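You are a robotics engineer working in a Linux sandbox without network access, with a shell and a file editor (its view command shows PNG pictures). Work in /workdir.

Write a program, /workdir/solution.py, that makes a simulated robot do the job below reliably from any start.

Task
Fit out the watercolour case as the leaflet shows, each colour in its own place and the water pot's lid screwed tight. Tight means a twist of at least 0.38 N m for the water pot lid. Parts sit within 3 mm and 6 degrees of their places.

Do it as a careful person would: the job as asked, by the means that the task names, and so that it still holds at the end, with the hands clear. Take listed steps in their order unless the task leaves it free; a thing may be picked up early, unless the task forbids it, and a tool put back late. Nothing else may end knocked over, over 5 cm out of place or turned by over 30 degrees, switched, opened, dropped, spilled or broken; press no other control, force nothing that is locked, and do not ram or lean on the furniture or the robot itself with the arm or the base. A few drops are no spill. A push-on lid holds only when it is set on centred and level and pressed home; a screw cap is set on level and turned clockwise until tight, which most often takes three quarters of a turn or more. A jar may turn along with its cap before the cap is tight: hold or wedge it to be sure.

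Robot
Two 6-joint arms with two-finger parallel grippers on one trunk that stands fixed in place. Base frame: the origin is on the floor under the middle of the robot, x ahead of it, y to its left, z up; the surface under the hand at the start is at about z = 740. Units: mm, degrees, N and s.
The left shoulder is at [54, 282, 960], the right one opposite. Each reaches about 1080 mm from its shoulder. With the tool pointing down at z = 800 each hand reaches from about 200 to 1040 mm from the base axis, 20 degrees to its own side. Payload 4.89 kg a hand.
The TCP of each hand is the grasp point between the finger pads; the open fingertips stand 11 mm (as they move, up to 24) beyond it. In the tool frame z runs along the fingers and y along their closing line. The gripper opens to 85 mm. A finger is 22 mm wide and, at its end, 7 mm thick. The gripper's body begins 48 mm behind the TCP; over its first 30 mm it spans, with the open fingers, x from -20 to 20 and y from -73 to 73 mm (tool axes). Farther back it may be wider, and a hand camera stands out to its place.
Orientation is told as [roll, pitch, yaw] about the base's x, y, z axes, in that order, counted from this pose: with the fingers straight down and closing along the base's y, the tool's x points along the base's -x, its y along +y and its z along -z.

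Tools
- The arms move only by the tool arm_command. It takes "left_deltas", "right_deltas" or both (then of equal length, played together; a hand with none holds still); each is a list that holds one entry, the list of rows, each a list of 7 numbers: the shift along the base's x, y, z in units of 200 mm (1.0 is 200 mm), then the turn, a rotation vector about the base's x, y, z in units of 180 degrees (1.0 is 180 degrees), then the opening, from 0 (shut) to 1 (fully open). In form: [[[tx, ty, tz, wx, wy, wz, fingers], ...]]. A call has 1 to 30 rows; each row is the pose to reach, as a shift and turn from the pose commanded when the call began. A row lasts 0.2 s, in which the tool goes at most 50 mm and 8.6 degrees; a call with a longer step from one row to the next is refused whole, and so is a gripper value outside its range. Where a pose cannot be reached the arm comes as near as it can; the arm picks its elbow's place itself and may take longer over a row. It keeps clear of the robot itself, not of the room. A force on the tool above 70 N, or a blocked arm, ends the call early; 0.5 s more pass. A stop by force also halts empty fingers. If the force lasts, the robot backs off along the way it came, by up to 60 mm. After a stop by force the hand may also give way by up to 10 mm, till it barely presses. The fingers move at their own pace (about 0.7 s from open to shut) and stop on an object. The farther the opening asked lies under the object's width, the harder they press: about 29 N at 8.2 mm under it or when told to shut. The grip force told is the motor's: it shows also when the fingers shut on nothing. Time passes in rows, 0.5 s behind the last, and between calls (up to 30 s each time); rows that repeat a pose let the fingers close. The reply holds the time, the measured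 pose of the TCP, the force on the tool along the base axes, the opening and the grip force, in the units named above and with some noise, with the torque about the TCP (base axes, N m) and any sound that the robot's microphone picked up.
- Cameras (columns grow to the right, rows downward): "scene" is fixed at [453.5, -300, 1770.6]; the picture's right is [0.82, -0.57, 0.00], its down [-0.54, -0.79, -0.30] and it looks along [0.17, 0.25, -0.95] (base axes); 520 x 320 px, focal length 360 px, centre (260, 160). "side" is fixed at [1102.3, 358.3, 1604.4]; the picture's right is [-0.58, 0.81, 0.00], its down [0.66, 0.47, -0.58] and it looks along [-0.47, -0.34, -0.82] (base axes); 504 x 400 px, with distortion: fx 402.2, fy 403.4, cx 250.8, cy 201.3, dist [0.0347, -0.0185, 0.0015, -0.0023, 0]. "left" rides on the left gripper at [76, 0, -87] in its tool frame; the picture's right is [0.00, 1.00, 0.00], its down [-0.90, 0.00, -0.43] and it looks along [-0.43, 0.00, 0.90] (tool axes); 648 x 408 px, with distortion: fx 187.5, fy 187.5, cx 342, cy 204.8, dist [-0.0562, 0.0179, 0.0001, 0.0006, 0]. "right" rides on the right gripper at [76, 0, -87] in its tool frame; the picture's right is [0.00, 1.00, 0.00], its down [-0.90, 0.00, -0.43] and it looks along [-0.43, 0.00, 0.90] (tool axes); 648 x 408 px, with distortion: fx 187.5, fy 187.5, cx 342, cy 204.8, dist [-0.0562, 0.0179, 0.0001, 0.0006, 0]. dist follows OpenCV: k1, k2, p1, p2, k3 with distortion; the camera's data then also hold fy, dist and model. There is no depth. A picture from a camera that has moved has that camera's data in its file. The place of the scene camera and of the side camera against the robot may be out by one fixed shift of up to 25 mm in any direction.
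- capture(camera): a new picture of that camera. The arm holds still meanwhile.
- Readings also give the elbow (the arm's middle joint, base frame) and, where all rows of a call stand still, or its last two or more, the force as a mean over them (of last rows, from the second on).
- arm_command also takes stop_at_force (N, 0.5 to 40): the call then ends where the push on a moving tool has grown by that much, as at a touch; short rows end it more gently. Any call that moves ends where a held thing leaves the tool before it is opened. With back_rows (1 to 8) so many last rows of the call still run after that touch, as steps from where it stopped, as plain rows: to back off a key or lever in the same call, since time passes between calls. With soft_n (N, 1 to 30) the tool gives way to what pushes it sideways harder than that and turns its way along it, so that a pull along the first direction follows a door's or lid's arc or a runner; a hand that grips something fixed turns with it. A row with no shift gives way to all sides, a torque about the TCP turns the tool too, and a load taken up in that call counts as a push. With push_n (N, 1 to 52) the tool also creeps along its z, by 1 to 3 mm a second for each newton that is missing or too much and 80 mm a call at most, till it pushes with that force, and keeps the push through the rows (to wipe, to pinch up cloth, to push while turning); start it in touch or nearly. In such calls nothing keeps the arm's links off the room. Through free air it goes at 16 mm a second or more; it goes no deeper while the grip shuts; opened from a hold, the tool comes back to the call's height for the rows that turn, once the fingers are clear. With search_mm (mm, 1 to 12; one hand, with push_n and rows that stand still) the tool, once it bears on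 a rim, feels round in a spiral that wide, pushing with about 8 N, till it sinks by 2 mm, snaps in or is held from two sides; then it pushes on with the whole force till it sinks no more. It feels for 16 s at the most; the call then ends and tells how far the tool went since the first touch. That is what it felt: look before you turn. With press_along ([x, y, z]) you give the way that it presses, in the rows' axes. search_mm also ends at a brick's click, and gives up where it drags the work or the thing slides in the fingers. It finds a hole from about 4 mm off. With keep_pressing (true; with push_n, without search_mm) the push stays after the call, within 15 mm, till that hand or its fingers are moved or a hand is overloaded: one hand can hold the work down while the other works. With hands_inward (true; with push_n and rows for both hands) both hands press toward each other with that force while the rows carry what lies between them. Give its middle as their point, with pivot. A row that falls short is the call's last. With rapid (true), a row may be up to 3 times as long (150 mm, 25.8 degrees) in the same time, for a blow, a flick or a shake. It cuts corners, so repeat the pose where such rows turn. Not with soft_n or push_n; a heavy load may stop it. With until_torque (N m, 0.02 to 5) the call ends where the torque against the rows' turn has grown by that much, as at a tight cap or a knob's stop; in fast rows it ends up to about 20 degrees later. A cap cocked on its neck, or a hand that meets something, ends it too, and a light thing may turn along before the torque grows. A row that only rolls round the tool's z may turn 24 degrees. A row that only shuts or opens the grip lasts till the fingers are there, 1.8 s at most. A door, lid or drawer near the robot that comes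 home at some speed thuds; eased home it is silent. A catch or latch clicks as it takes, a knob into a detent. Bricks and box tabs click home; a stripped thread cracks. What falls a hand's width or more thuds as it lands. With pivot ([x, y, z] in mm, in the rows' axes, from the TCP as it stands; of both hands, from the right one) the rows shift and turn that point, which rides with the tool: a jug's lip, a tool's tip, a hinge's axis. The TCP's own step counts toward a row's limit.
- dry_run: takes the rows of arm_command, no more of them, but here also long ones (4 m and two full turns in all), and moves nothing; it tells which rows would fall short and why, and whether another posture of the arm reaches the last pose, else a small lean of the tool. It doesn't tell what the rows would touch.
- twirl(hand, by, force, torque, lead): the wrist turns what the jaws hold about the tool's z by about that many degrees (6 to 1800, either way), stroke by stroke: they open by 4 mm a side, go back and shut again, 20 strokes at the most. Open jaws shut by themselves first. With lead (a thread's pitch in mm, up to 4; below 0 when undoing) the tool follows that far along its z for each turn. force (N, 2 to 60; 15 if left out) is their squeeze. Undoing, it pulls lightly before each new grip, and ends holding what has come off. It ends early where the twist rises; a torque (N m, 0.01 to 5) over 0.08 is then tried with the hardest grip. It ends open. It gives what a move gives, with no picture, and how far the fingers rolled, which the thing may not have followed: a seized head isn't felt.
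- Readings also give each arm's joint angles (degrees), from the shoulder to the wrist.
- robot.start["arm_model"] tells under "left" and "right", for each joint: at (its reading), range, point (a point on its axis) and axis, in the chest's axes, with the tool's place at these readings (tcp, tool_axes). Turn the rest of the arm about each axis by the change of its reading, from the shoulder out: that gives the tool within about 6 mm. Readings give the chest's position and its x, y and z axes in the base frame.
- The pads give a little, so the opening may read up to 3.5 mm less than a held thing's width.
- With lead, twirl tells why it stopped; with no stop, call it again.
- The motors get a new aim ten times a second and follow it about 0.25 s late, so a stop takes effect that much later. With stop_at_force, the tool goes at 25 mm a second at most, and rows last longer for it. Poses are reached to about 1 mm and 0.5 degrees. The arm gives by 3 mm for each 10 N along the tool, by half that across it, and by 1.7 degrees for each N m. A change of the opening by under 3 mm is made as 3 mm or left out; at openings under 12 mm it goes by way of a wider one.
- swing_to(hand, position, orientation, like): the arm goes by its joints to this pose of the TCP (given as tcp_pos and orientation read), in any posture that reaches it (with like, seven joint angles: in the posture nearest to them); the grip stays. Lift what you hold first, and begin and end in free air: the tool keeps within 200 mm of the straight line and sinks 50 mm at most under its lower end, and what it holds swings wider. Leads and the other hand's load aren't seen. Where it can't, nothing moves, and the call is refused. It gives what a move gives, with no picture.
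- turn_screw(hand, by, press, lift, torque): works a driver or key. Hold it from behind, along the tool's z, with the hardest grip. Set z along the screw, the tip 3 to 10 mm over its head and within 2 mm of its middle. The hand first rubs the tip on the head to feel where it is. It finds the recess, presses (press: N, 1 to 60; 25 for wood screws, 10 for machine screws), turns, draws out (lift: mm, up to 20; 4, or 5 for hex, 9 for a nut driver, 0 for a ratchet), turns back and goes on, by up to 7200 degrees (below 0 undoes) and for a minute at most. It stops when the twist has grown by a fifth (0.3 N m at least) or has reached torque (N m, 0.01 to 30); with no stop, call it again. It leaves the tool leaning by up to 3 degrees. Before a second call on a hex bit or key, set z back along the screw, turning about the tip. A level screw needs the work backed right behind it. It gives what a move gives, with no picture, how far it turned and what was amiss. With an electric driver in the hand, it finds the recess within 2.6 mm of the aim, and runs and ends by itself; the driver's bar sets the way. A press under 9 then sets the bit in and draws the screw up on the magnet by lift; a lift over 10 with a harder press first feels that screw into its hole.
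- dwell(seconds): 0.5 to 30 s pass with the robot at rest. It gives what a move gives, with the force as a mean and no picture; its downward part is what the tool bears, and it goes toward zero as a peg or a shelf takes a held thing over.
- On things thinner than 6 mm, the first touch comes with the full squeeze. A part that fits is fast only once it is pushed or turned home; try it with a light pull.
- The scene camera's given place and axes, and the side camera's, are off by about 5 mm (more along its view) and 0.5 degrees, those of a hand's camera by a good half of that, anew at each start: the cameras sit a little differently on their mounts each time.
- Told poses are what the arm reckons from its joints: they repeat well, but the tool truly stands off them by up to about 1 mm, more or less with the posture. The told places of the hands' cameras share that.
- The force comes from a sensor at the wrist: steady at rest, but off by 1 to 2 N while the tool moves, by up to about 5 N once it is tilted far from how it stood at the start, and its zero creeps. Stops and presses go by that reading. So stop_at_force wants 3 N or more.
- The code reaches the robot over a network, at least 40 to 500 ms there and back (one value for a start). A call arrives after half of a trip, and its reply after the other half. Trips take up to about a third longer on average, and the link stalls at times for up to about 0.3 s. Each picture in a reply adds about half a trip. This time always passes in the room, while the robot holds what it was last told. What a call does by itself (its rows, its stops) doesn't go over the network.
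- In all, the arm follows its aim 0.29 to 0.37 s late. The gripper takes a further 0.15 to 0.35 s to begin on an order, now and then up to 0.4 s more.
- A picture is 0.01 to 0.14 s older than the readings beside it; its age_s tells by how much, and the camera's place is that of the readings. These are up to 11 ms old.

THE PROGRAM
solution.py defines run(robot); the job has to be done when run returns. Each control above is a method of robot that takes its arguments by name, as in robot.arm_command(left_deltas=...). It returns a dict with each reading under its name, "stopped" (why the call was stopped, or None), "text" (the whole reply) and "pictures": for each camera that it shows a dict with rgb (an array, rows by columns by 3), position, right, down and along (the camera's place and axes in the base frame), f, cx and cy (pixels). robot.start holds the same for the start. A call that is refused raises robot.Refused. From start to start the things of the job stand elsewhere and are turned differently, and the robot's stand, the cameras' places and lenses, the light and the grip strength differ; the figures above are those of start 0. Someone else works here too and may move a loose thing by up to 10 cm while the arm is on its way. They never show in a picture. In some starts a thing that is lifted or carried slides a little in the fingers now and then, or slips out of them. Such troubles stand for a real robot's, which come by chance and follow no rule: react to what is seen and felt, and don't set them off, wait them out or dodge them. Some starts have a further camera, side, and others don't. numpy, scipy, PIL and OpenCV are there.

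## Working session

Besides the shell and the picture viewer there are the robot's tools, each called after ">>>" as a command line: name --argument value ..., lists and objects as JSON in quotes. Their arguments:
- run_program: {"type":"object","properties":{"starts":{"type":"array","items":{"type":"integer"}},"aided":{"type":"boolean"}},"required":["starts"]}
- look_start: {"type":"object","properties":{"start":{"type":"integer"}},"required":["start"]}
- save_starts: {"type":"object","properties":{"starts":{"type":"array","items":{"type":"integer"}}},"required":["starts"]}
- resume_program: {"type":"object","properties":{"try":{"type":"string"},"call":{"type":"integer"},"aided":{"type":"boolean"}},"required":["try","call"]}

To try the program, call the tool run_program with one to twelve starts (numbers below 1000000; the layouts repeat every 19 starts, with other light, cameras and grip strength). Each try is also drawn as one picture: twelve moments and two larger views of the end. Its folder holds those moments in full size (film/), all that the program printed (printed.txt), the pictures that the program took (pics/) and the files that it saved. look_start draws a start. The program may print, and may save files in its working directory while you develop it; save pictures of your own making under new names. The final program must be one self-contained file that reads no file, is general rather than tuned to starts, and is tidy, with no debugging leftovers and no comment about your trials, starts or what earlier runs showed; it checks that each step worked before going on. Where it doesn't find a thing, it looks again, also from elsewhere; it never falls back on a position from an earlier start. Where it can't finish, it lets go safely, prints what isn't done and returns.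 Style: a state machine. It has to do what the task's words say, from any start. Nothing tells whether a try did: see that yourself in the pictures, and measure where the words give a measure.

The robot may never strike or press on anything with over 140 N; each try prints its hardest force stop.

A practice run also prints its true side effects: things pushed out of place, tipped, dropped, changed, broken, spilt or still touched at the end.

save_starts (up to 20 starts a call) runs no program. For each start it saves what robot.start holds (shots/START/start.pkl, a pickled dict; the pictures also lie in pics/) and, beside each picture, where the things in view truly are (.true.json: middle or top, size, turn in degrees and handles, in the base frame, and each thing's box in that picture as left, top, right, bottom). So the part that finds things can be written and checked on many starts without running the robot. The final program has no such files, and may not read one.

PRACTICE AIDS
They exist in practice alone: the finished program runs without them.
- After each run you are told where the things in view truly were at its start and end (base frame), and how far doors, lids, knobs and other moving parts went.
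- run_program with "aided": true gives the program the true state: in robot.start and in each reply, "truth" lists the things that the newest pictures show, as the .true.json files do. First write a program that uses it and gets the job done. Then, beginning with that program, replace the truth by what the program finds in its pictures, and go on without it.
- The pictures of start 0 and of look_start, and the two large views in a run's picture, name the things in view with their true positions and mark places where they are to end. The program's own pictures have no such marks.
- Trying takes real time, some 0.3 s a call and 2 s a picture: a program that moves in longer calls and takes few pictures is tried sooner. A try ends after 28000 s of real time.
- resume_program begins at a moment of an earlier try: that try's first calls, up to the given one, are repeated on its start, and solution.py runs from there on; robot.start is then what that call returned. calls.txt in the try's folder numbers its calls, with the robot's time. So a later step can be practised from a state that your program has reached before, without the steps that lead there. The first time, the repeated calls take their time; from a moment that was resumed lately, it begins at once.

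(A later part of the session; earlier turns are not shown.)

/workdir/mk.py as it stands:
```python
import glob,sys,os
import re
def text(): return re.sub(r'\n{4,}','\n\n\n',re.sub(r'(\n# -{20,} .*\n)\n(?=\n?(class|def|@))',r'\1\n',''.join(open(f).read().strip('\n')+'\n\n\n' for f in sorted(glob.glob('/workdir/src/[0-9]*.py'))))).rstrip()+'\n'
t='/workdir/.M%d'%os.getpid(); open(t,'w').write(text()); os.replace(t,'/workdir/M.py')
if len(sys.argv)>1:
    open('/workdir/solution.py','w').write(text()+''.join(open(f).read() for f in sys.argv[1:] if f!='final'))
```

```bash
cd /workdir && export OMP_NUM_THREADS=1 && python mk.py shim.py; ls runs | tail -30
```

```text
022_start108
022_start109
022_start110
022_start111
023_start126
023_start127
024_start117
024_start121
024_start122
024_start123
024_start124
024_start128
024_start130
024_start132
024_start133
024_start134
024_start135
024_start137
025_start200
025_start201
025_start202
025_start203
025_start204
025_start205
025_start206
025_start207
025_start208
025_start209
025_start210
025_start211
```

>>> resume_program --try "024_start117" --call 78 --aided true

```text
start 117: the program ran to its end; ended at 716 s after 393 calls; force stops 0; side effects: none; picture: runs/026_start117/film.png
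truly, at the start (base frame, mm): watercolour case middle [715.0, 40.0, 760.0], turned -90.0 degrees; pan rail middle [769.0, -318.0, 753.0], turned -5.0 degrees; white paint pan middle [563.0, 455.0, 756.0], turned -105.0 degrees; yellow paint pan middle [674.0, 359.0, 756.0], turned -149.0 degrees; orange paint pan middle [714.0, 226.0, 756.0], turned 18.0 degrees; red paint pan middle [547.0, 187.0, 756.0], turned 54.0 degrees; pink paint pan middle [693.0, 543.0, 747.0], turned 124.0 degrees; purple paint pan middle [792.0, 297.0, 756.0], turned 131.0 degrees; pan rail middle [650.0, -245.0, 753.0], turned -90.0 degrees; blue paint pan middle [792.0, 249.0, 756.0], turned 84.0 degrees; teal paint pan middle [590.0, 385.0, 756.0], turned -94.0 degrees; green paint pan middle [792.0, 372.0, 756.0], turned 171.0 degrees; beige paint pan middle [522.0, 343.0, 751.0], turned -33.0 degrees; brown paint pan middle [745.0, 479.0, 752.0], turned 121.0 degrees; black paint pan middle [734.0, 294.0, 756.0], turned -141.0 degrees; china mixing dish middle [734.0, -394.0, 756.0], turned 128.0 degrees
truly, at the end (base frame, mm): watercolour case middle [715.0, 40.0, 760.0], turned -90.0 degrees; pan rail middle [727.0, -161.0, 763.0], turned -29.0 degrees; white paint pan middle [563.0, 455.0, 756.0], turned -105.0 degrees; yellow paint pan middle [674.0, 359.0, 756.0], turned -149.0 degrees; orange paint pan middle [714.0, 226.0, 756.0], turned 18.0 degrees; red paint pan middle [547.0, 187.0, 756.0], turned 54.0 degrees; pink paint pan middle [693.0, 543.0, 747.0], turned 124.0 degrees; purple paint pan middle [792.0, 297.0, 756.0], turned 131.0 degrees; pan rail middle [760.0, 96.0, 761.0], turned -90.0 degrees; blue paint pan middle [792.0, 249.0, 756.0], turned 84.0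 degrees; teal paint pan middle [590.0, 385.0, 756.0], turned -94.0 degrees; green paint pan middle [792.0, 372.0, 756.0], turned 171.0 degrees; beige paint pan middle [522.0, 343.0, 751.0], turned -33.0 degrees; brown paint pan middle [745.0, 479.0, 752.0], turned 121.0 degrees; black paint pan middle [734.0, 294.0, 756.0], turned -141.0 degrees; china mixing dish middle [734.0, -394.0, 756.0], turned 128.0 degrees
Setback with the front rail: stopped in row 14 (left hand): the held thing left the tool; the commanded pose is now the measured one
Setback with the front rail: it is not where it was seen
Setback with the front rail: no way to take it
Setback with the front rail: the grip missed
Setback with the front rail: it is not where it was seen
Setback with the front rail: it is not where it was seen
Not done: front rail, white pan, yellow pan, orange pan, red pan, pink pan, purple pan, blue pan, teal pan, green pan, beige pan, brown pan, black pan, sponge, dish, water pot, lid, brush.
t 715.9 cpu 130
```

```bash
cd /workdir && cut -c1-220 runs/026_start117/log.txt | grep -v '^ *[0-9.]* *#[0-9]* pic' | grep -v '  pan \| pan (' | sed -n 30,230p
```

```text
 199.6    #53 r 4  o85 [581.5, -149.3, 872.2] [-0.3, -0.4, -0.3] F [-0.4, -0.1, -0.1] T [0.02, -0.05, 0.0] w 85.2 0.1  
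 201.3    #55 r 4  o85 [581.9, -279.9, 872.1] [-0.3, -0.4, -0.3] F [-0.1, 0.2, -0.4] T [-0.04, -0.02, 0.01] w 85.2 0.0  
 203.1    #57 r 4  o85 [581.5, -410.2, 872.1] [-0.2, -0.4, -0.3] F [0.1, 0.0, -0.2] T [0.01, 0.01, 0.01] w 85.2 0.1  
 204.8    #59 r 4  o85 [702.3, -409.5, 872.0] [-0.3, -0.3, -0.2] F [-0.4, -0.1, 0.0] T [0.01, -0.06, 0.02] w 85.2 0.0  
 206.8    #61 r 4  o85 [701.9, -279.3, 871.6] [-0.3, -0.3, -0.2] F [-0.4, -0.4, -0.2] T [0.07, -0.08, 0.04] w 85.2 0.0  
 208.5    #63 r 4  o85 [701.3, -150.3, 872.1] [-0.1, -0.2, -0.3] F [-0.1, -0.2, -0.6] T [0.02, -0.02, 0.02] w 85.2 0.1  
 210.2    #65 r 4  o85 [701.5, -19.7, 872.1] [-0.1, -0.2, -0.3] F [-0.1, -0.3, -0.2] T [0.05, -0.02, 0.01] w 85.2 0.0  
 212.0    #67 r 4  o85 [831.5, -19.3, 871.8] [-0.1, -0.2, -0.3] F [-0.2, -0.4, -0.5] T [0.06, -0.04, 0.02] w 85.2 0.1  
 213.8    #69 r 4  o85 [831.3, -149.8, 872.8] [0.0, -0.3, -0.3] F [0.0, 0.2, -0.2] T [-0.03, -0.01, 0.0] w 85.2 0.0  
 215.7    #71 r 4  o85 [831.7, -279.8, 871.9] [-0.1, -0.2, -0.3] F [0.0, -0.1, -0.7] T [0.03, 0.01, 0.02] w 85.2 0.0  
 217.5    #73 r 4  o85 [832.0, -409.6, 872.7] [0.0, -0.3, -0.3] F [0.0, 0.0, -0.2] T [-0.01, 0.0, 0.01] w 85.2 0.0  
 217.5   case (714.9 40.4 749.1|t0.0 y0.1) mounts [array([1.1, 1.9, 1.4]), array([ 1.5, -0.3, -2.3])]
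 217.5      back rail (649.7 -245.2 753.1|t0.0 y90.5) 0.80  
 217.5      front rail (747.0 -147.9 770.7|t169.3 y79.4) 0.74  
 217.5      sponge (523.8 338.4 773.1|t11.6 y89.9) 0.52  
 217.5      dish (734.1 -393.7 755.2|t15.0 y127.4) 0.73  
 217.5      water pot (658.5 -389.0 770.1|t0.0 y0.3) 0.78  
 217.5      lid (715.2 -195.2 755.6|t0.0 y2.3) 0.46  
 217.5      brush (571.4 63.1 762.8|t0.0 y-90.1) 0.68  
 217.5 look back rail cpu22
 238.9    #75 r 13  o51 [685.5, -340.1, 838.5] [0.1, -0.2, -89.5] F [0.2, -0.4, -0.4] T [0.06, -0.01, 0.0] w 51.1 0.0  
 241.0    #77 r 6  o51 [649.7, -245.1, 819.0] [0.1, -0.2, -89.4] F [0.1, -0.6, -0.1] T [0.09, -0.01, 0.01] w 51.1 0.0  
 241.0   seen (649.9 -245.4 753.1|t0.0 y90.3) 0.76 TRUE pan rail e[-0.1 -0.4  0.1] t0 y-90.0 plan right seat (649.9 -245.4 773.9|t0.0 h-89.7) > (759.8 96.0 781.9|t0.0 h-89.9) w37/51
 241.0 take back rail cpu22
 242.5    #79 r 2  o51 [649.5, -245.0, 808.8] [0.1, -0.2, -90.0] F [-0.1, -0.4, -0.3] T [0.07, -0.04, -0.01] w 51.1 0.0  
 245.6    #80 r 12 {'stop_at_force': 6} o51 [649.4, -244.9, 773.6] [0.1, -0.2, -89.9] F [-0.1, -0.1, 0.3] T [0.03, -0.03, 0.03] w 51.1 0.1  
 247.4    #81 r 2  o27 [649.4, -244.8, 773.7] [0.1, -0.2, -90.0] F [0.3, -0.4, 0.1] T [0.13, -0.01, 0.0] w 37.2 32.1  
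 249.2    #82 r 5  o27 [649.6, -245.6, 805.7] [0.1, -0.2, -90.0] F [0.0, -0.3, -1.2] T [0.04, 0.0, -0.01] w 37.2 31.8  
 249.2 bring back rail cpu22
 252.6    #83 r 13  o27 [759.8, 96.4, 807.2] [-0.4, 0.0, -89.7] F [-0.2, -0.5, -1.3] T [0.06, -0.02, 0.02] w 37.2 31.8  
 252.6   held TRUE pan rail e[-0.3  0.4  0.4] t0 y-89.0 case (715.0 40.3 749.1|t0.0 y0.4)
 252.6 seat back rail cpu22
 254.0    #85 r 2  o27 [760.3, 96.2, 799.8] [-0.4, 0.0, -89.7] F [-0.3, -0.6, -0.6] T [0.09, -0.06, 0.04] w 37.2 31.7  
 257.4    #86 r 14 {'stop_at_force': 4} o27 [759.9, 96.4, 782.1] [-0.2, -0.1, -89.7] F [-0.3, -0.3, 0.1] T [0.05, -0.04, 0.05] w 36.9 31.4 stopped in row 14 (right hand): the force on the tool changed by as much as was a
 257.4   height 0.2
 258.8    #87 r 2  o44 [759.9, 96.4, 782.1] [-0.2, -0.1, -89.7] F [-0.1, -0.1, 0.1] T [0.03, -0.03, 0.01] w 44.0 0.0  
 260.8    #88 r 6  o44 [759.5, 96.4, 827.0] [-0.2, -0.1, -89.7] F [-0.1, -0.5, -0.6] T [0.05, -0.04, 0.01] w 44.0 0.2  
 260.8 check back rail cpu22
 260.8 seek back rail cpu22
 265.0    #89 r 17  o44 [480.3, -519.8, 1049.6] [0.0, 0.2, 0.3] F [0.0, 0.1, -0.4] T [-0.02, -0.03, 0.0] w 44.0 0.1  
 268.8    #90 l 15  o85 [760.5, 30.1, 851.6] [-0.1, 0.4, -0.1] F [0.8, 0.7, -0.1] T [-0.11, 0.13, 0.0] w 85.2 0.1  
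 270.6    #92 l 4  o85 [760.5, 161.9, 852.3] [-0.3, 0.3, 0.0] F [0.3, 0.8, 0.7] T [-0.13, 0.02, 0.0] w 85.2 0.1  
 272.1    #94 l 3  o85 [830.2, 162.2, 891.9] [-0.1, 0.1, -0.1] F [0.6, 0.2, 0.9] T [-0.03, 0.07, -0.02] w 85.2 0.1  
 273.9    #96 l 4  o85 [830.7, 30.2, 892.0] [-0.1, 0.1, -0.1] F [0.2, 1.4, 0.3] T [-0.21, 0.05, 0.0] w 85.2 0.0  
 273.9   case (715.3 40.7 749.1|t0.0 y0.0) mounts [array([1.1, 1.9, 1.4]), array([ 1.5, -0.3, -2.3])]
 273.9      back rail (760.3 96.3 761.1|t0.0 y90.0) 0.76  S
 273.9      front rail (748.2 -146.2 771.4|t168.9 y79.9) 0.75  
 273.9      sponge (523.8 338.4 773.1|t11.6 y89.9) 0.52  
 273.9      dish (734.1 -393.7 755.2|t15.0 y127.4) 0.73  
 273.9      water pot (658.5 -389.0 770.1|t0.0 y0.3) 0.78  
 273.9      lid (715.2 -195.2 755.6|t0.0 y2.3) 0.46  
 273.9      brush (571.4 63.1 762.8|t0.0 y-90.1) 0.68  
 273.9 look front rail cpu27
 280.9    #98 l 9  o51 [691.1, -113.0, 900.9] [-14.5, -46.7, 36.2] F [-1.3, 2.5, 1.0] T [-0.27, 0.0, -0.3] w 51.1 0.1  
 283.1    #100 l 6  o51 [654.1, -182.4, 816.2] [-14.8, -47.1, 36.4] F [-1.4, 1.7, 2.0] T [-0.22, 0.1, -0.18] w 51.1 0.0  
 283.1   seen (748.2 -147.1 770.1|t168.7 y80.2) 0.71 TRUE pan rail e[0.2 0.9 0.1] t169 y27.0 plan left topple (686.5 -173.7 785.5|t49.0 h30.2) > (642.5 -183.8 880.3|t67.0 h-149.9) w37/51
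 283.1 take front rail cpu27
 284.5    #102 l 2  o51 [661.5, -181.2, 808.1] [-14.8, -47.1, 36.4] F [-1.1, 2.5, 1.2] T [-0.27, 0.06, -0.26] w 51.1 0.1  
 287.7    #103 l 12 {'stop_at_force': 6} o51 [686.5, -173.6, 785.8] [-14.8, -47.1, 36.4] F [-1.2, 1.9, 1.6] T [-0.23, 0.04, -0.23] w 51.1 0.0  
 289.4    #104 l 2  o27 [686.4, -173.7, 785.9] [-14.8, -47.1, 36.4] F [-1.4, 2.0, 1.7] T [-0.25, 0.04, -0.26] w 36.9 32.5  
 291.2    #105 l 5  o27 [686.6, -173.9, 817.4] [-14.7, -47.0, 36.3] F [-1.6, 2.0, 0.2] T [-0.24, 0.02, -0.27] w 36.9 32.6  
 291.2 bring front rail cpu27
 295.0    #106 l 21  o27 [665.2, -178.6, 879.3] [57.3, -7.8, -61.3] F [-1.3, 1.9, 0.8] T [-0.2, 0.01, -0.29] w 27.2 0.2 stopped in row 14 (left hand): the held thing left the tool; the commanded pose is now the measured 
 295.0   SETBACK stopped in row 14 (left hand): the held thing left the tool; the commanded pose is now the measured one
 295.0 recover front rail cpu27
 296.0    #107 l 1  o27 [665.0, -178.7, 879.3] [57.2, -7.8, -61.3] F [-2.0, 2.3, 1.3] T [-0.25, 0.02, -0.36] w 27.2 0.1  
 297.6    #108 l 2  o51 [665.0, -178.7, 879.3] [57.2, -7.8, -61.3] F [-1.7, 2.0, 1.2] T [-0.22, 0.02, -0.32] w 51.1 0.0  
 299.5    #109 l 6  o51 [665.0, -178.6, 923.9] [57.2, -7.8, -61.3] F [-1.9, 2.5, 1.2] T [-0.24, 0.01, -0.38] w 51.1 0.0  
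 299.5 seek front rail cpu27
 303.9    #110 l 18  o51 [479.5, 519.7, 1050.1] [0.2, -0.3, 0.1] F [0.8, 0.5, 1.1] T [-0.08, 0.11, -0.01] w 51.1 0.1  
 306.9    #111 r 11  o85 [728.7, -252.9, 851.4] [-0.1, 0.2, 0.2] F [-0.1, -0.7, -0.4] T [0.09, -0.03, 0.0] w 84.8 0.0  
 308.7    #113 r 4  o85 [727.8, -120.7, 851.8] [-0.1, 0.2, 0.2] F [0.1, -0.6, -0.6] T [0.08, 0.0, 0.01] w 84.8 0.0  
 310.4    #115 r 4  o85 [838.4, -120.8, 892.2] [0.0, 0.2, 0.2] F [-0.3, -0.4, -0.3] T [0.05, -0.06, 0.02] w 84.8 0.1  
 312.3    #117 r 4  o85 [838.6, -252.6, 892.1] [0.0, 0.1, 0.2] F [-0.1, -0.2, -0.5] T [0.02, -0.04, 0.0] w 84.8 0.1  
 312.3   case (714.2 40.3 749.1|t0.0 y0.1) mounts [array([1.1, 1.9, 1.4]), array([ 1.5, -0.3, -2.3])]
 312.3      back rail (759.1 95.9 761.1|t0.0 y90.1) 0.76  S
 312.3      front rail (726.2 -162.8 753.1|t180.0 y-35.4) 0.46  
 312.3      sponge (523.8 338.4 773.1|t11.6 y89.9) 0.52  
 312.3      dish (734.8 -394.1 754.8|t14.5 y127.1) 0.71  
 312.3      water pot (658.5 -389.0 770.1|t0.0 y0.3) 0.78  
 312.3      lid (711.6 -199.6 755.6|t0.0 y-1.6) 0.57  
 312.3      brush (571.4 63.1 762.8|t0.0 y-90.1) 0.68  
 312.3 look front rail cpu35
 323.5    #119 r 5  o51 [810.7, -124.9, 838.8] [-0.3, 0.2, -29.3] F [0.2, -0.4, 0.2] T [0.05, 0.0, 0.0] w 50.8 0.1  
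 325.5    #121 r 5  o51 [774.2, -190.2, 819.0] [-0.1, 0.2, -29.2] F [0.2, -0.1, -0.1] T [0.02, 0.03, 0.02] w 50.8 0.0  
 325.5   SETBACK it is not where it was seen
 325.5 recover front rail cpu37
 325.5 seek front rail cpu37
 327.5    #123 r 5  o85 [727.7, -228.9, 851.9] [0.1, 0.4, 0.2] F [-0.1, -0.1, -0.1] T [0.02, -0.03, 0.01] w 84.8 0.0  
 329.3    #125 r 4  o85 [727.1, -97.2, 851.8] [0.0, 0.4, 0.1] F [0.1, -0.5, -0.2] T [0.06, 0.01, 0.04] w 84.8 0.1  
 331.0    #127 r 4  o85 [837.1, -96.6, 892.2] [0.0, 0.5, 0.1] F [-0.2, -0.5, -0.1] T [0.07, -0.04, 0.02] w 84.8 0.1  
 332.9    #129 r 4  o85 [837.5, -228.6, 892.3] [0.1, 0.4, 0.1] F [0.2, 0.2, 0.1] T [-0.03, 0.05, 0.03] w 84.8 0.1  
 332.9   case (714.1 40.3 749.1|t0.0 y0.2) mounts [array([1.1, 1.9, 1.4]), array([ 1.5, -0.3, -2.3])]
 332.9      back rail (758.9 96.0 761.1|t0.0 y90.2) 0.76  S
 332.9      front rail None 0.46  
 332.9      sponge (523.8 338.4 773.1|t11.6 y89.9) 0.52  
 332.9      dish (734.8 -394.1 754.8|t14.5 y127.1) 0.71  
 332.9      water pot (658.5 -389.0 770.1|t0.0 y0.3) 0.78  
 332.9      lid (711.9 -199.7 755.6|t0.0 y-12.4) 0.63  
 332.9      brush (571.4 63.1 762.8|t0.0 y-90.1) 0.68  
 332.9 seek front rail cpu44
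 343.6    #131 r 12  o85 [480.1, -520.1, 1049.5] [0.1, 0.3, 0.2] F [0.3, -0.4, -0.3] T [0.04, 0.02, 0.01] w 84.8 0.2  
 346.9    #132 l 12  o85 [571.1, 120.1, 822.6] [0.2, -0.2, -0.3] F [0.8, 0.9, 0.7] T [-0.15, 0.12, 0.0] w 85.2 0.0  
 348.6    #134 l 4  o85 [570.4, 250.0, 822.5] [0.0, -0.3, -0.3] F [0.2, 0.4, 1.5] T [-0.05, 0.02, -0.01] w 85.2 0.3  
 350.4    #136 l 4  o85 [570.3, 380.2, 822.0] [0.0, -0.3, -0.3] F [0.7, 0.6, 0.9] T [-0.09, 0.08, -0.02] w 85.2 0.3  
 352.1    #138 l 4  o85 [569.4, 509.5, 822.2] [-0.1, 0.0, 0.1] F [0.6, 0.5, 0.6] T [-0.08, 0.08, -0.01] w 85.2 0.0  
 353.9    #140 l 4  o85 [689.7, 509.9, 822.0] [0.1, 0.0, 0.1] F [0.4, 0.9, 0.6] T [-0.13, 0.05, 0.0] w 85.2 0.1  
 355.6    #142 l 4  o85 [690.5, 380.5, 821.9] [0.1, -0.1, 0.1] F [0.3, 0.9, 0.8] T [-0.11, 0.03, 0.0] w 85.2 0.1  
 357.4    #144 l 4  o85 [690.3, 250.1, 821.9] [0.1, 0.0, 0.1] F [0.3, 1.1, 1.0] T [-0.16, 0.06, -0.02] w 85.2 0.1  
 359.1    #146 l 4  o85 [690.8, 120.0, 821.9] [0.1, 0.0, 0.1] F [0.4, 0.8, 1.4] T [-0.11, 0.07, 0.01] w 85.2 0.0  
 361.1    #148 l 5  o85 [820.5, 120.4, 862.1] [0.1, 0.0, 0.1] F [0.3, 0.8, 0.4] T [-0.12, 0.03, -0.01] w 85.2 0.0  
 362.9    #150 l 4  o85 [820.4, 250.9, 862.3] [0.0, -0.1, 0.1] F [0.3, 0.6, 1.0] T [-0.09, 0.05, 0.0] w 85.2 0.0  
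 364.6    #152 l 4  o85 [820.6, 380.5, 861.7] [0.0, -0.1, 0.1] F [0.3, 0.2, 0.2] T [-0.02, 0.04, -0.02] w 85.2 0.0  
 367.3    #154 l 4  o85 [819.7, 509.9, 862.0] [0.1, -0.1, 0.1] F [-0.1, 0.3, 0.5] T [-0.07, -0.01, 0.0] w 85.2 0.0  
 371.2    #156 l 10  o85 [480.0, 520.5, 1050.0] [0.0, -0.2, -0.1] F [0.2, 0.9, 0.4] T [-0.13, 0.04, 0.0] w 85.2 0.0  
 374.6    #157 r 13  o85 [570.6, -40.0, 822.1] [-0.1, 0.1, 0.3] F [-0.3, -0.6, -0.4] T [0.09, -0.06, 0.01] w 84.8 0.1  
 376.3    #159 r 4  o85 [571.5, -170.3, 822.3] [0.0, 0.0, 0.3] F [-0.1, -0.4, -0.6] T [0.07, -0.02, 0.02] w 84.8 0.1  
 378.1    #161 r 4  o85 [571.6, -300.2, 822.1] [0.0, 0.0, 0.3] F [-0.1, -0.6, -0.1] T [0.07, -0.03, 0.0] w 84.8 0.1  
 379.8    #163 r 4  o85 [572.3, -430.1, 822.3] [0.0, 0.0, 0.3] F [0.2, -0.2, 0.2] T [0.03, 0.03, 0.0] w 84.8 0.1  
 381.6    #165 r 4  o85 [691.8, -429.9, 862.0] [0.0, 0.1, 0.3] F [-0.3, -0.3, -0.4] T [0.03, -0.04, 0.03] w 84.8 0.0  
 383.6    #167 r 5  o85 [692.4, -299.6, 822.1] [-0.1, 0.0, 0.3] F [-0.5, -0.9, -0.2] T [0.12, -0.1, 0.01] w 84.8 0.1  
 385.3    #169 r 4  o85 [691.5, -169.5, 821.9] [-0.1, 0.1, 0.3] F [0.1, -0.9, -0.5] T [0.12, -0.01, 0.03] w 84.8 0.0  
 387.0    #171 r 4  o85 [690.5, -40.0, 821.9] [-0.1, 0.1, 0.3] F [0.0, -1.1, -0.5] T [0.15, -0.03, 0.0] w 84.8 0.1  
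 389.0    #173 r 5  o85 [821.2, -39.8, 862.0] [0.0, 0.1, 0.3] F [-0.6, -0.7, -0.2] T [0.1, -0.12, 0.02] w 84.8 0.0  
 390.9    #175 r 4  o85 [821.8, -169.7, 862.7] [0.0, 0.0, 0.3] F [0.0, -0.4, -0.4] T [0.06, 0.0, 0.02] w 84.8 0.1  
 392.9    #177 r 5  o85 [821.7, -299.8, 822.7] [0.0, 0.0, 0.3] F [-0.1, -0.2, -0.3] T [0.02, -0.03, 0.02] w 84.8 0.1  
 394.8    #179 r 4  o85 [822.5, -429.4, 822.5] [0.0, 0.0, 0.3] F [-0.2, -0.2, -0.4] T [0.02, -0.04, 0.0] w 84.8 0.0  
 394.8   case (715.1 40.2 749.1|t0.0 y-0.0) mounts [array([1.1, 1.9, 1.4]), array([ 1.5, -0.3, -2.3])]
 394.8      back rail (760.1 95.6 761.1|t0.0 y90.0) 0.76  S
 394.8      front rail None 0.46  
 394.8      sponge (779.5 -160.0 759.1|t0.0 y0.2) 0.58  
 394.8      dish (734.2 -393.9 755.3|t15.7 y127.4) 0.67  
 394.8      water pot (658.5 -389.0 770.1|t0.0 y-9.7) 0.79  
 394.8      lid (711.8 -199.5 755.6|t0.0 y-10.0) 0.56  
 394.8      brush (571.1 62.8 762.8|t0.0 y-90.0) 0.59  
 394.8 seek front rail cpu57
 410.2    #181 r 11  o85 [479.9, -519.8, 1049.6] [0.0, 0.1, 0.4] F [0.0, -0.4, -0.3] T [0.05, -0.01, 0.01] w 84.8 0.0  
 413.6    #182 l 13  o85 [613.8, 34.9, 881.8] [0.3, 0.0, -0.1] F [0.4, 1.3, 1.7] T [-0.19, 0.07, -0.01] w 85.2 0.1  
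 415.4    #184 l 4  o85 [613.2, 165.5, 882.1] [0.1, -0.1, -0.1] F [0.2, 0.3, 0.4] T [-0.04, 0.01, -0.01] w 85.2 0.0  
 417.1    #186 l 4  o85 [612.4, 294.6, 882.3] [0.1, -0.1, -0.1] F [0.7, 0.7, 1.0] T [-0.11, 0.11, -0.03] w 85.2 0.1  
 418.9    #188 l 4  o85 [612.6, 425.4, 882.2] [0.1, -0.1, -0.1] F [1.4, 0.9, 1.2] T [-0.12, 0.19, -0.01] w 85.2 0.0  
 420.6    #190 l 4  o85 [732.7, 425.4, 881.8] [0.2, 0.0, -0.1] F [0.3, 1.4, 0.8] T [-0.22, 0.05, 0.0] w 85.2 0.0  
 422.4    #192 l 4  o85 [733.0, 294.9, 882.0] [0.2, -0.1, -0.1] F [0.5, 1.3, 0.8] T [-0.2, 0.1, 0.01] w 85.2 0.0  
 424.1    #194 l 4  o85 [733.3, 165.1, 882.6] [0.2, 0.0, -0.1] F [0.4, 1.1, 0.9] T [-0.16, 0.06, -0.02] w 85.2 0.0  
 425.9    #196 l 4  o85 [733.6, 35.4, 882.2] [0.2, 0.0, -0.1] F [0.7, 0.8, 0.9] T [-0.14, 0.14, 0.0] w 85.2 0.0  
 427.6    #198 l 4  o85 [833.6, 35.9, 881.8] [0.2, 0.0, -0.1] F [-0.1, 1.2, 0.8] T [-0.18, -0.02, 0.01] w 85.2 0.1  
 429.4    #200 l 4  o85 [832.8, 165.6, 882.1] [0.1, -0.1, -0.1] F [0.5, 0.7, 0.9] T [-0.12, 0.06, -0.01] w 85.2 0.0  
 431.4    #202 l 5  o85 [862.9, 295.7, 922.6] [0.1, -0.1, -0.1] F [0.3, 0.4, 0.7] T [-0.08, 0.02, 0.0] w 85.2 0.0  
 433.3    #204 l 5  o85 [862.4, 426.2, 881.7] [0.1, -0.1, -0.1] F [0.6, 0.4, 1.5] T [-0.06, 0.1, 0.01] w 85.2 0.0  
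 436.5    #206 l 11  o85 [479.6, 519.7, 1049.8] [0.1, -0.2, 0.0] F [-0.2, 0.8, 1.4] T [-0.12, -0.04, -0.02] w 85.2 0.0  
 440.4    #207 r 15  o85 [613.4, 45.1, 881.8] [0.1, 0.5, 0.2] F [-0.3, -0.6, -0.3] T [0.09, -0.05, 0.03] w 84.8 0.1  
 442.2    #209 r 4  o85 [613.5, -85.3, 882.2] [-0.1, 0.2, 0.2] F [0.1, 0.1, -0.1] T [0.0, 0.02, 0.04] w 84.8 0.1  
 443.9    #211 r 4  o85 [614.0, -214.7, 882.1] [-0.1, 0.3, 0.3] F [-0.2, 0.4, -0.3] T [-0.05, -0.02, 0.02] w 84.8 0.1  
 445.7    #213 r 4  o85 [614.5, -345.1, 882.4] [-0.1, 0.3, 0.2] F [-0.4, -0.3, -0.2] T [0.06, -0.05, 0.03] w 84.8 0.1  
 447.4    #215 r 4  o85 [734.4, -344.2, 881.8] [-0.1, 0.3, 0.3] F [-0.3, -0.5, -0.3] T [0.06, -0.04, 0.02] w 84.8 0.0  
 449.2    #217 r 4  o85 [733.8, -214.4, 882.1] [-0.2, 0.3, 0.2] F [-0.3, -0.6, -0.1] T [0.06, -0.04, 0.01] w 84.8 0.1  
 450.9    #219 r 4  o85 [734.2, -84.6, 882.0] [-0.2, 0.3, 0.3] F [-0.1, -0.5, -0.2] T [0.06, -0.01, 0.01] w 84.8 0.1  
 452.7    #221 r 4  o85 [733.6, 45.2, 882.4] [-0.2, 0.3, 0.3] F [-0.1, -0.7, -0.4] T [0.07, -0.02, 0.03] w 84.8 0.0  
 454.3    #223 r 3  o85 [810.7, 45.3, 888.9] [-0.1, -4.6, 0.2] F [0.1, -0.8, -0.5] T [0.11, -0.02, 0.03] w 84.8 0.2  
 456.0    #225 r 4  o85 [833.6, -84.6, 881.9] [-0.2, 0.2, 0.3] F [0.0, -0.3, 0.0] T [0.07, -0.01, 0.03] w 84.8 0.0  
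 457.9    #227 r 4  o85 [834.0, -214.6, 882.6] [-0.2, 0.2, 0.3] F [-0.2, 0.0, -0.5] T [-0.01, -0.04, 0.02] w 84.8 0.1  
 459.7    #229 r 4  o85 [864.0, -344.8, 882.3] [-0.2, 0.2, 0.3] F [-0.5, 0.0, -0.2] T [0.02, -0.08, 0.01] w 84.8 0.0  
 459.7   case (714.8 40.3 749.1|t0.0 y0.1) mounts [array([1.1, 1.9, 1.4]), array([ 1.5, -0.3, -2.3])]
 459.7      back rail (759.6 95.9 761.1|t0.0 y90.1) 0.76  S
 459.7      front rail None 0.46  
 459.7      sponge (779.5 -159.6 759.1|t0.0 y1.6) 0.51  
 459.7      dish (734.2 -393.9 755.5|t14.9 y127.4) 0.72  
 459.7      water pot (658.2 -389.2 770.1|t0.0 y-5.8) 0.85  
 459.7      lid (711.9 -199.6 755.6|t0.0 y-23.8) 0.58  
 459.7      brush (571.2 62.8 762.8|t0.0 y-90.0) 0.71  
 459.7 seek front rail cpu70
 475.7    #231 r 12  o85 [479.9, -519.7, 1049.6] [-0.2, 0.1, 0.4] F [0.1, -0.4, -0.6] T [0.06, 0.02, 0.0] w 84.8 0.1  
 479.1    #232 l 13  o85 [600.5, 60.1, 852.0] [0.0, 0.2, 0.0] F [0.7, 1.8, 0.9] T [-0.26, 0.1, 0.0] w 85.2 0.1  
 480.8    #234 l 4  o85 [601.2, 190.3, 851.9] [-0.1, 0.1, 0.1] F [0.5, 0.8, 1.7] T [-0.12, 0.04, -0.02] w 85.2 0.0  
 482.6    #236 l 4  o85 [600.4, 319.9, 852.2] [-0.1, 0.1, 0.0] F [0.9, 0.9, 0.9] T [-0.11, 0.12, -0.03] w 85.2 0.0  
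 484.3    #238 l 4  o85 [599.8, 450.2, 852.3] [-0.1, 0.1, 0.0] F [0.3, 0.6, 1.6] T [-0.09, 0.05, 0.0] w 85.2 0.1  
 486.1    #240 l 4  o85 [720.6, 449.7, 851.8] [0.0, 0.2, 0.0] F [-0.2, 1.1, 1.5] T [-0.18, -0.02, -0.01] w 85.2 0.0  
 487.8    #242 l 4  o85 [720.5, 320.3, 851.9] [0.0, 0.2, 0.0] F [0.4, 1.6, 0.5] T [-0.25, 0.08, 0.01] w 85.2 0.0  
 489.6    #244 l 4  o85 [720.7, 189.8, 852.5] [0.0, 0.2, 0.0] F [0.6, 1.1, 1.1] T [-0.17, 0.12, -0.02] w 85.2 0.1  
 491.3    #246 l 4  o85 [720.7, 60.1, 851.7] [0.0, 0.2, 0.0] F [0.0, 1.2, 1.2] T [-0.17, 0.01, -0.01] w 85.2 0.1  
 493.1    #248 l 4  o85 [820.8, 61.0, 851.9] [0.0, 0.2, 0.0] F [-0.1, 0.8, 1.1] T [-0.14, 0.01, 0.0] w 85.2 0.1  
 495.0    #250 l 4  o85 [820.4, 190.6, 852.2] [-0.1, 0.1, 0.0] F [0.8, 1.1, 0.7] T [-0.17, 0.1, -0.02] w 85.2 0.0  
 496.9    #252 l 4  o85 [850.2, 320.9, 852.1] [-0.1, 0.1, 0.1] F [0.5, 0.5, 1.0] T [-0.08, 0.06, -0.02] w 85.2 0.1  
 498.7    #254 l 4  o85 [849.6, 450.7, 852.5] [-0.1, 0.1, 0.1] F [-0.1, 0.8, 1.4] T [-0.12, -0.02, -0.02] w 85.2 0.0  
 501.8    #256 l 11  o85 [480.0, 519.9, 1049.9] [-0.1, -0.3, -0.1] F [0.8, 0.6, 1.0] T [-0.08, 0.12, -0.02] w 85.2 0.1  
 505.6    #257 r 15  o85 [600.8, 19.7, 852.3] [0.0, 0.3, 0.4] F [-0.1, -0.9, -0.4] T [0.11, -0.04, 0.01] w 84.8 0.0  
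 507.4    #259 r 4  o85 [601.4, -110.1, 852.1] [0.1, 0.2, 0.4] F [-0.1, -0.5, -0.4] T [0.07, -0.02, 0.02] w 84.8 0.1  
 509.2    #261 r 4  o85 [601.8, -240.2, 851.9] [0.1, 0.2, 0.4] F [-0.3, -0.3, -0.6] T [0.04, -0.07, 0.0] w 84.8 0.0  
 511.1    #263 r 4  o85 [601.9, -369.8, 852.9] [0.1, 0.2, 0.4] F [-0.3, -0.4, -0.4] T [0.06, -0.03, 0.01] w 84.8 0.1  
 512.8    #265 r 4  o85 [722.2, -369.2, 852.1] [0.1, 0.3, 0.4] F [-0.4, -0.5, -0.4] T [0.07, -0.07, 0.01] w 84.8 0.0  
 514.6    #267 r 4  o85 [721.4, -239.6, 851.8] [0.0, 0.2, 0.4] F [-0.1, -0.9, -0.7] T [0.12, -0.03, 0.01] w 84.8 0.0  
 516.3    #269 r 4  o85 [721.1, -109.5, 852.0] [0.0, 0.2, 0.4] F [0.0, -0.7, -0.5] T [0.09, -0.02, 0.0] w 84.8 0.0  
 518.3    #271 r 4  o85 [720.5, 20.3, 852.3] [0.0, 0.2, 0.4] F [-0.2, -0.7, -0.6] T [0.1, -0.05, 0.03] w 84.8 0.1  
 520.1    #273 r 4  o85 [821.2, 20.1, 852.3] [0.0, 0.3, 0.4] F [-0.1, -0.4, -0.5] T [0.04, -0.04, 0.01] w 84.8 0.0  
 521.8    #275 r 4  o85 [821.0, -109.7, 852.4] [0.1, 0.2, 0.4] F [0.2, -0.5, -0.6] T [0.07, 0.03, 0.02] w 84.8 0.0  
 523.6    #277 r 4  o85 [821.5, -239.6, 852.1] [0.1, 0.2, 0.4] F [0.0, -0.3, -0.5] T [0.05, 0.0, 0.02] w 84.8 0.1  
 525.5    #279 r 4  o85 [851.6, -369.7, 851.7] [0.1, 0.2, 0.4] F [-0.4, -0.3, -1.1] T [0.05, -0.07, 0.02] w 84.8 0.0  
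 525.5   case (715.3 40.4 749.1|t0.0 y0.0) mounts [array([1.1, 1.9, 1.4]), array([ 1.5, -0.3, -2.3])]
 525.5      back rail (760.2 96.0 761.1|t0.0 y90.0) 0.76  S
 525.5      front rail (727.1 -163.4 753.1|t180.0 y125.2) 0.41  
 525.5      sponge (779.5 -160.0 759.1|t0.0 y-0.3) 0.51  
```

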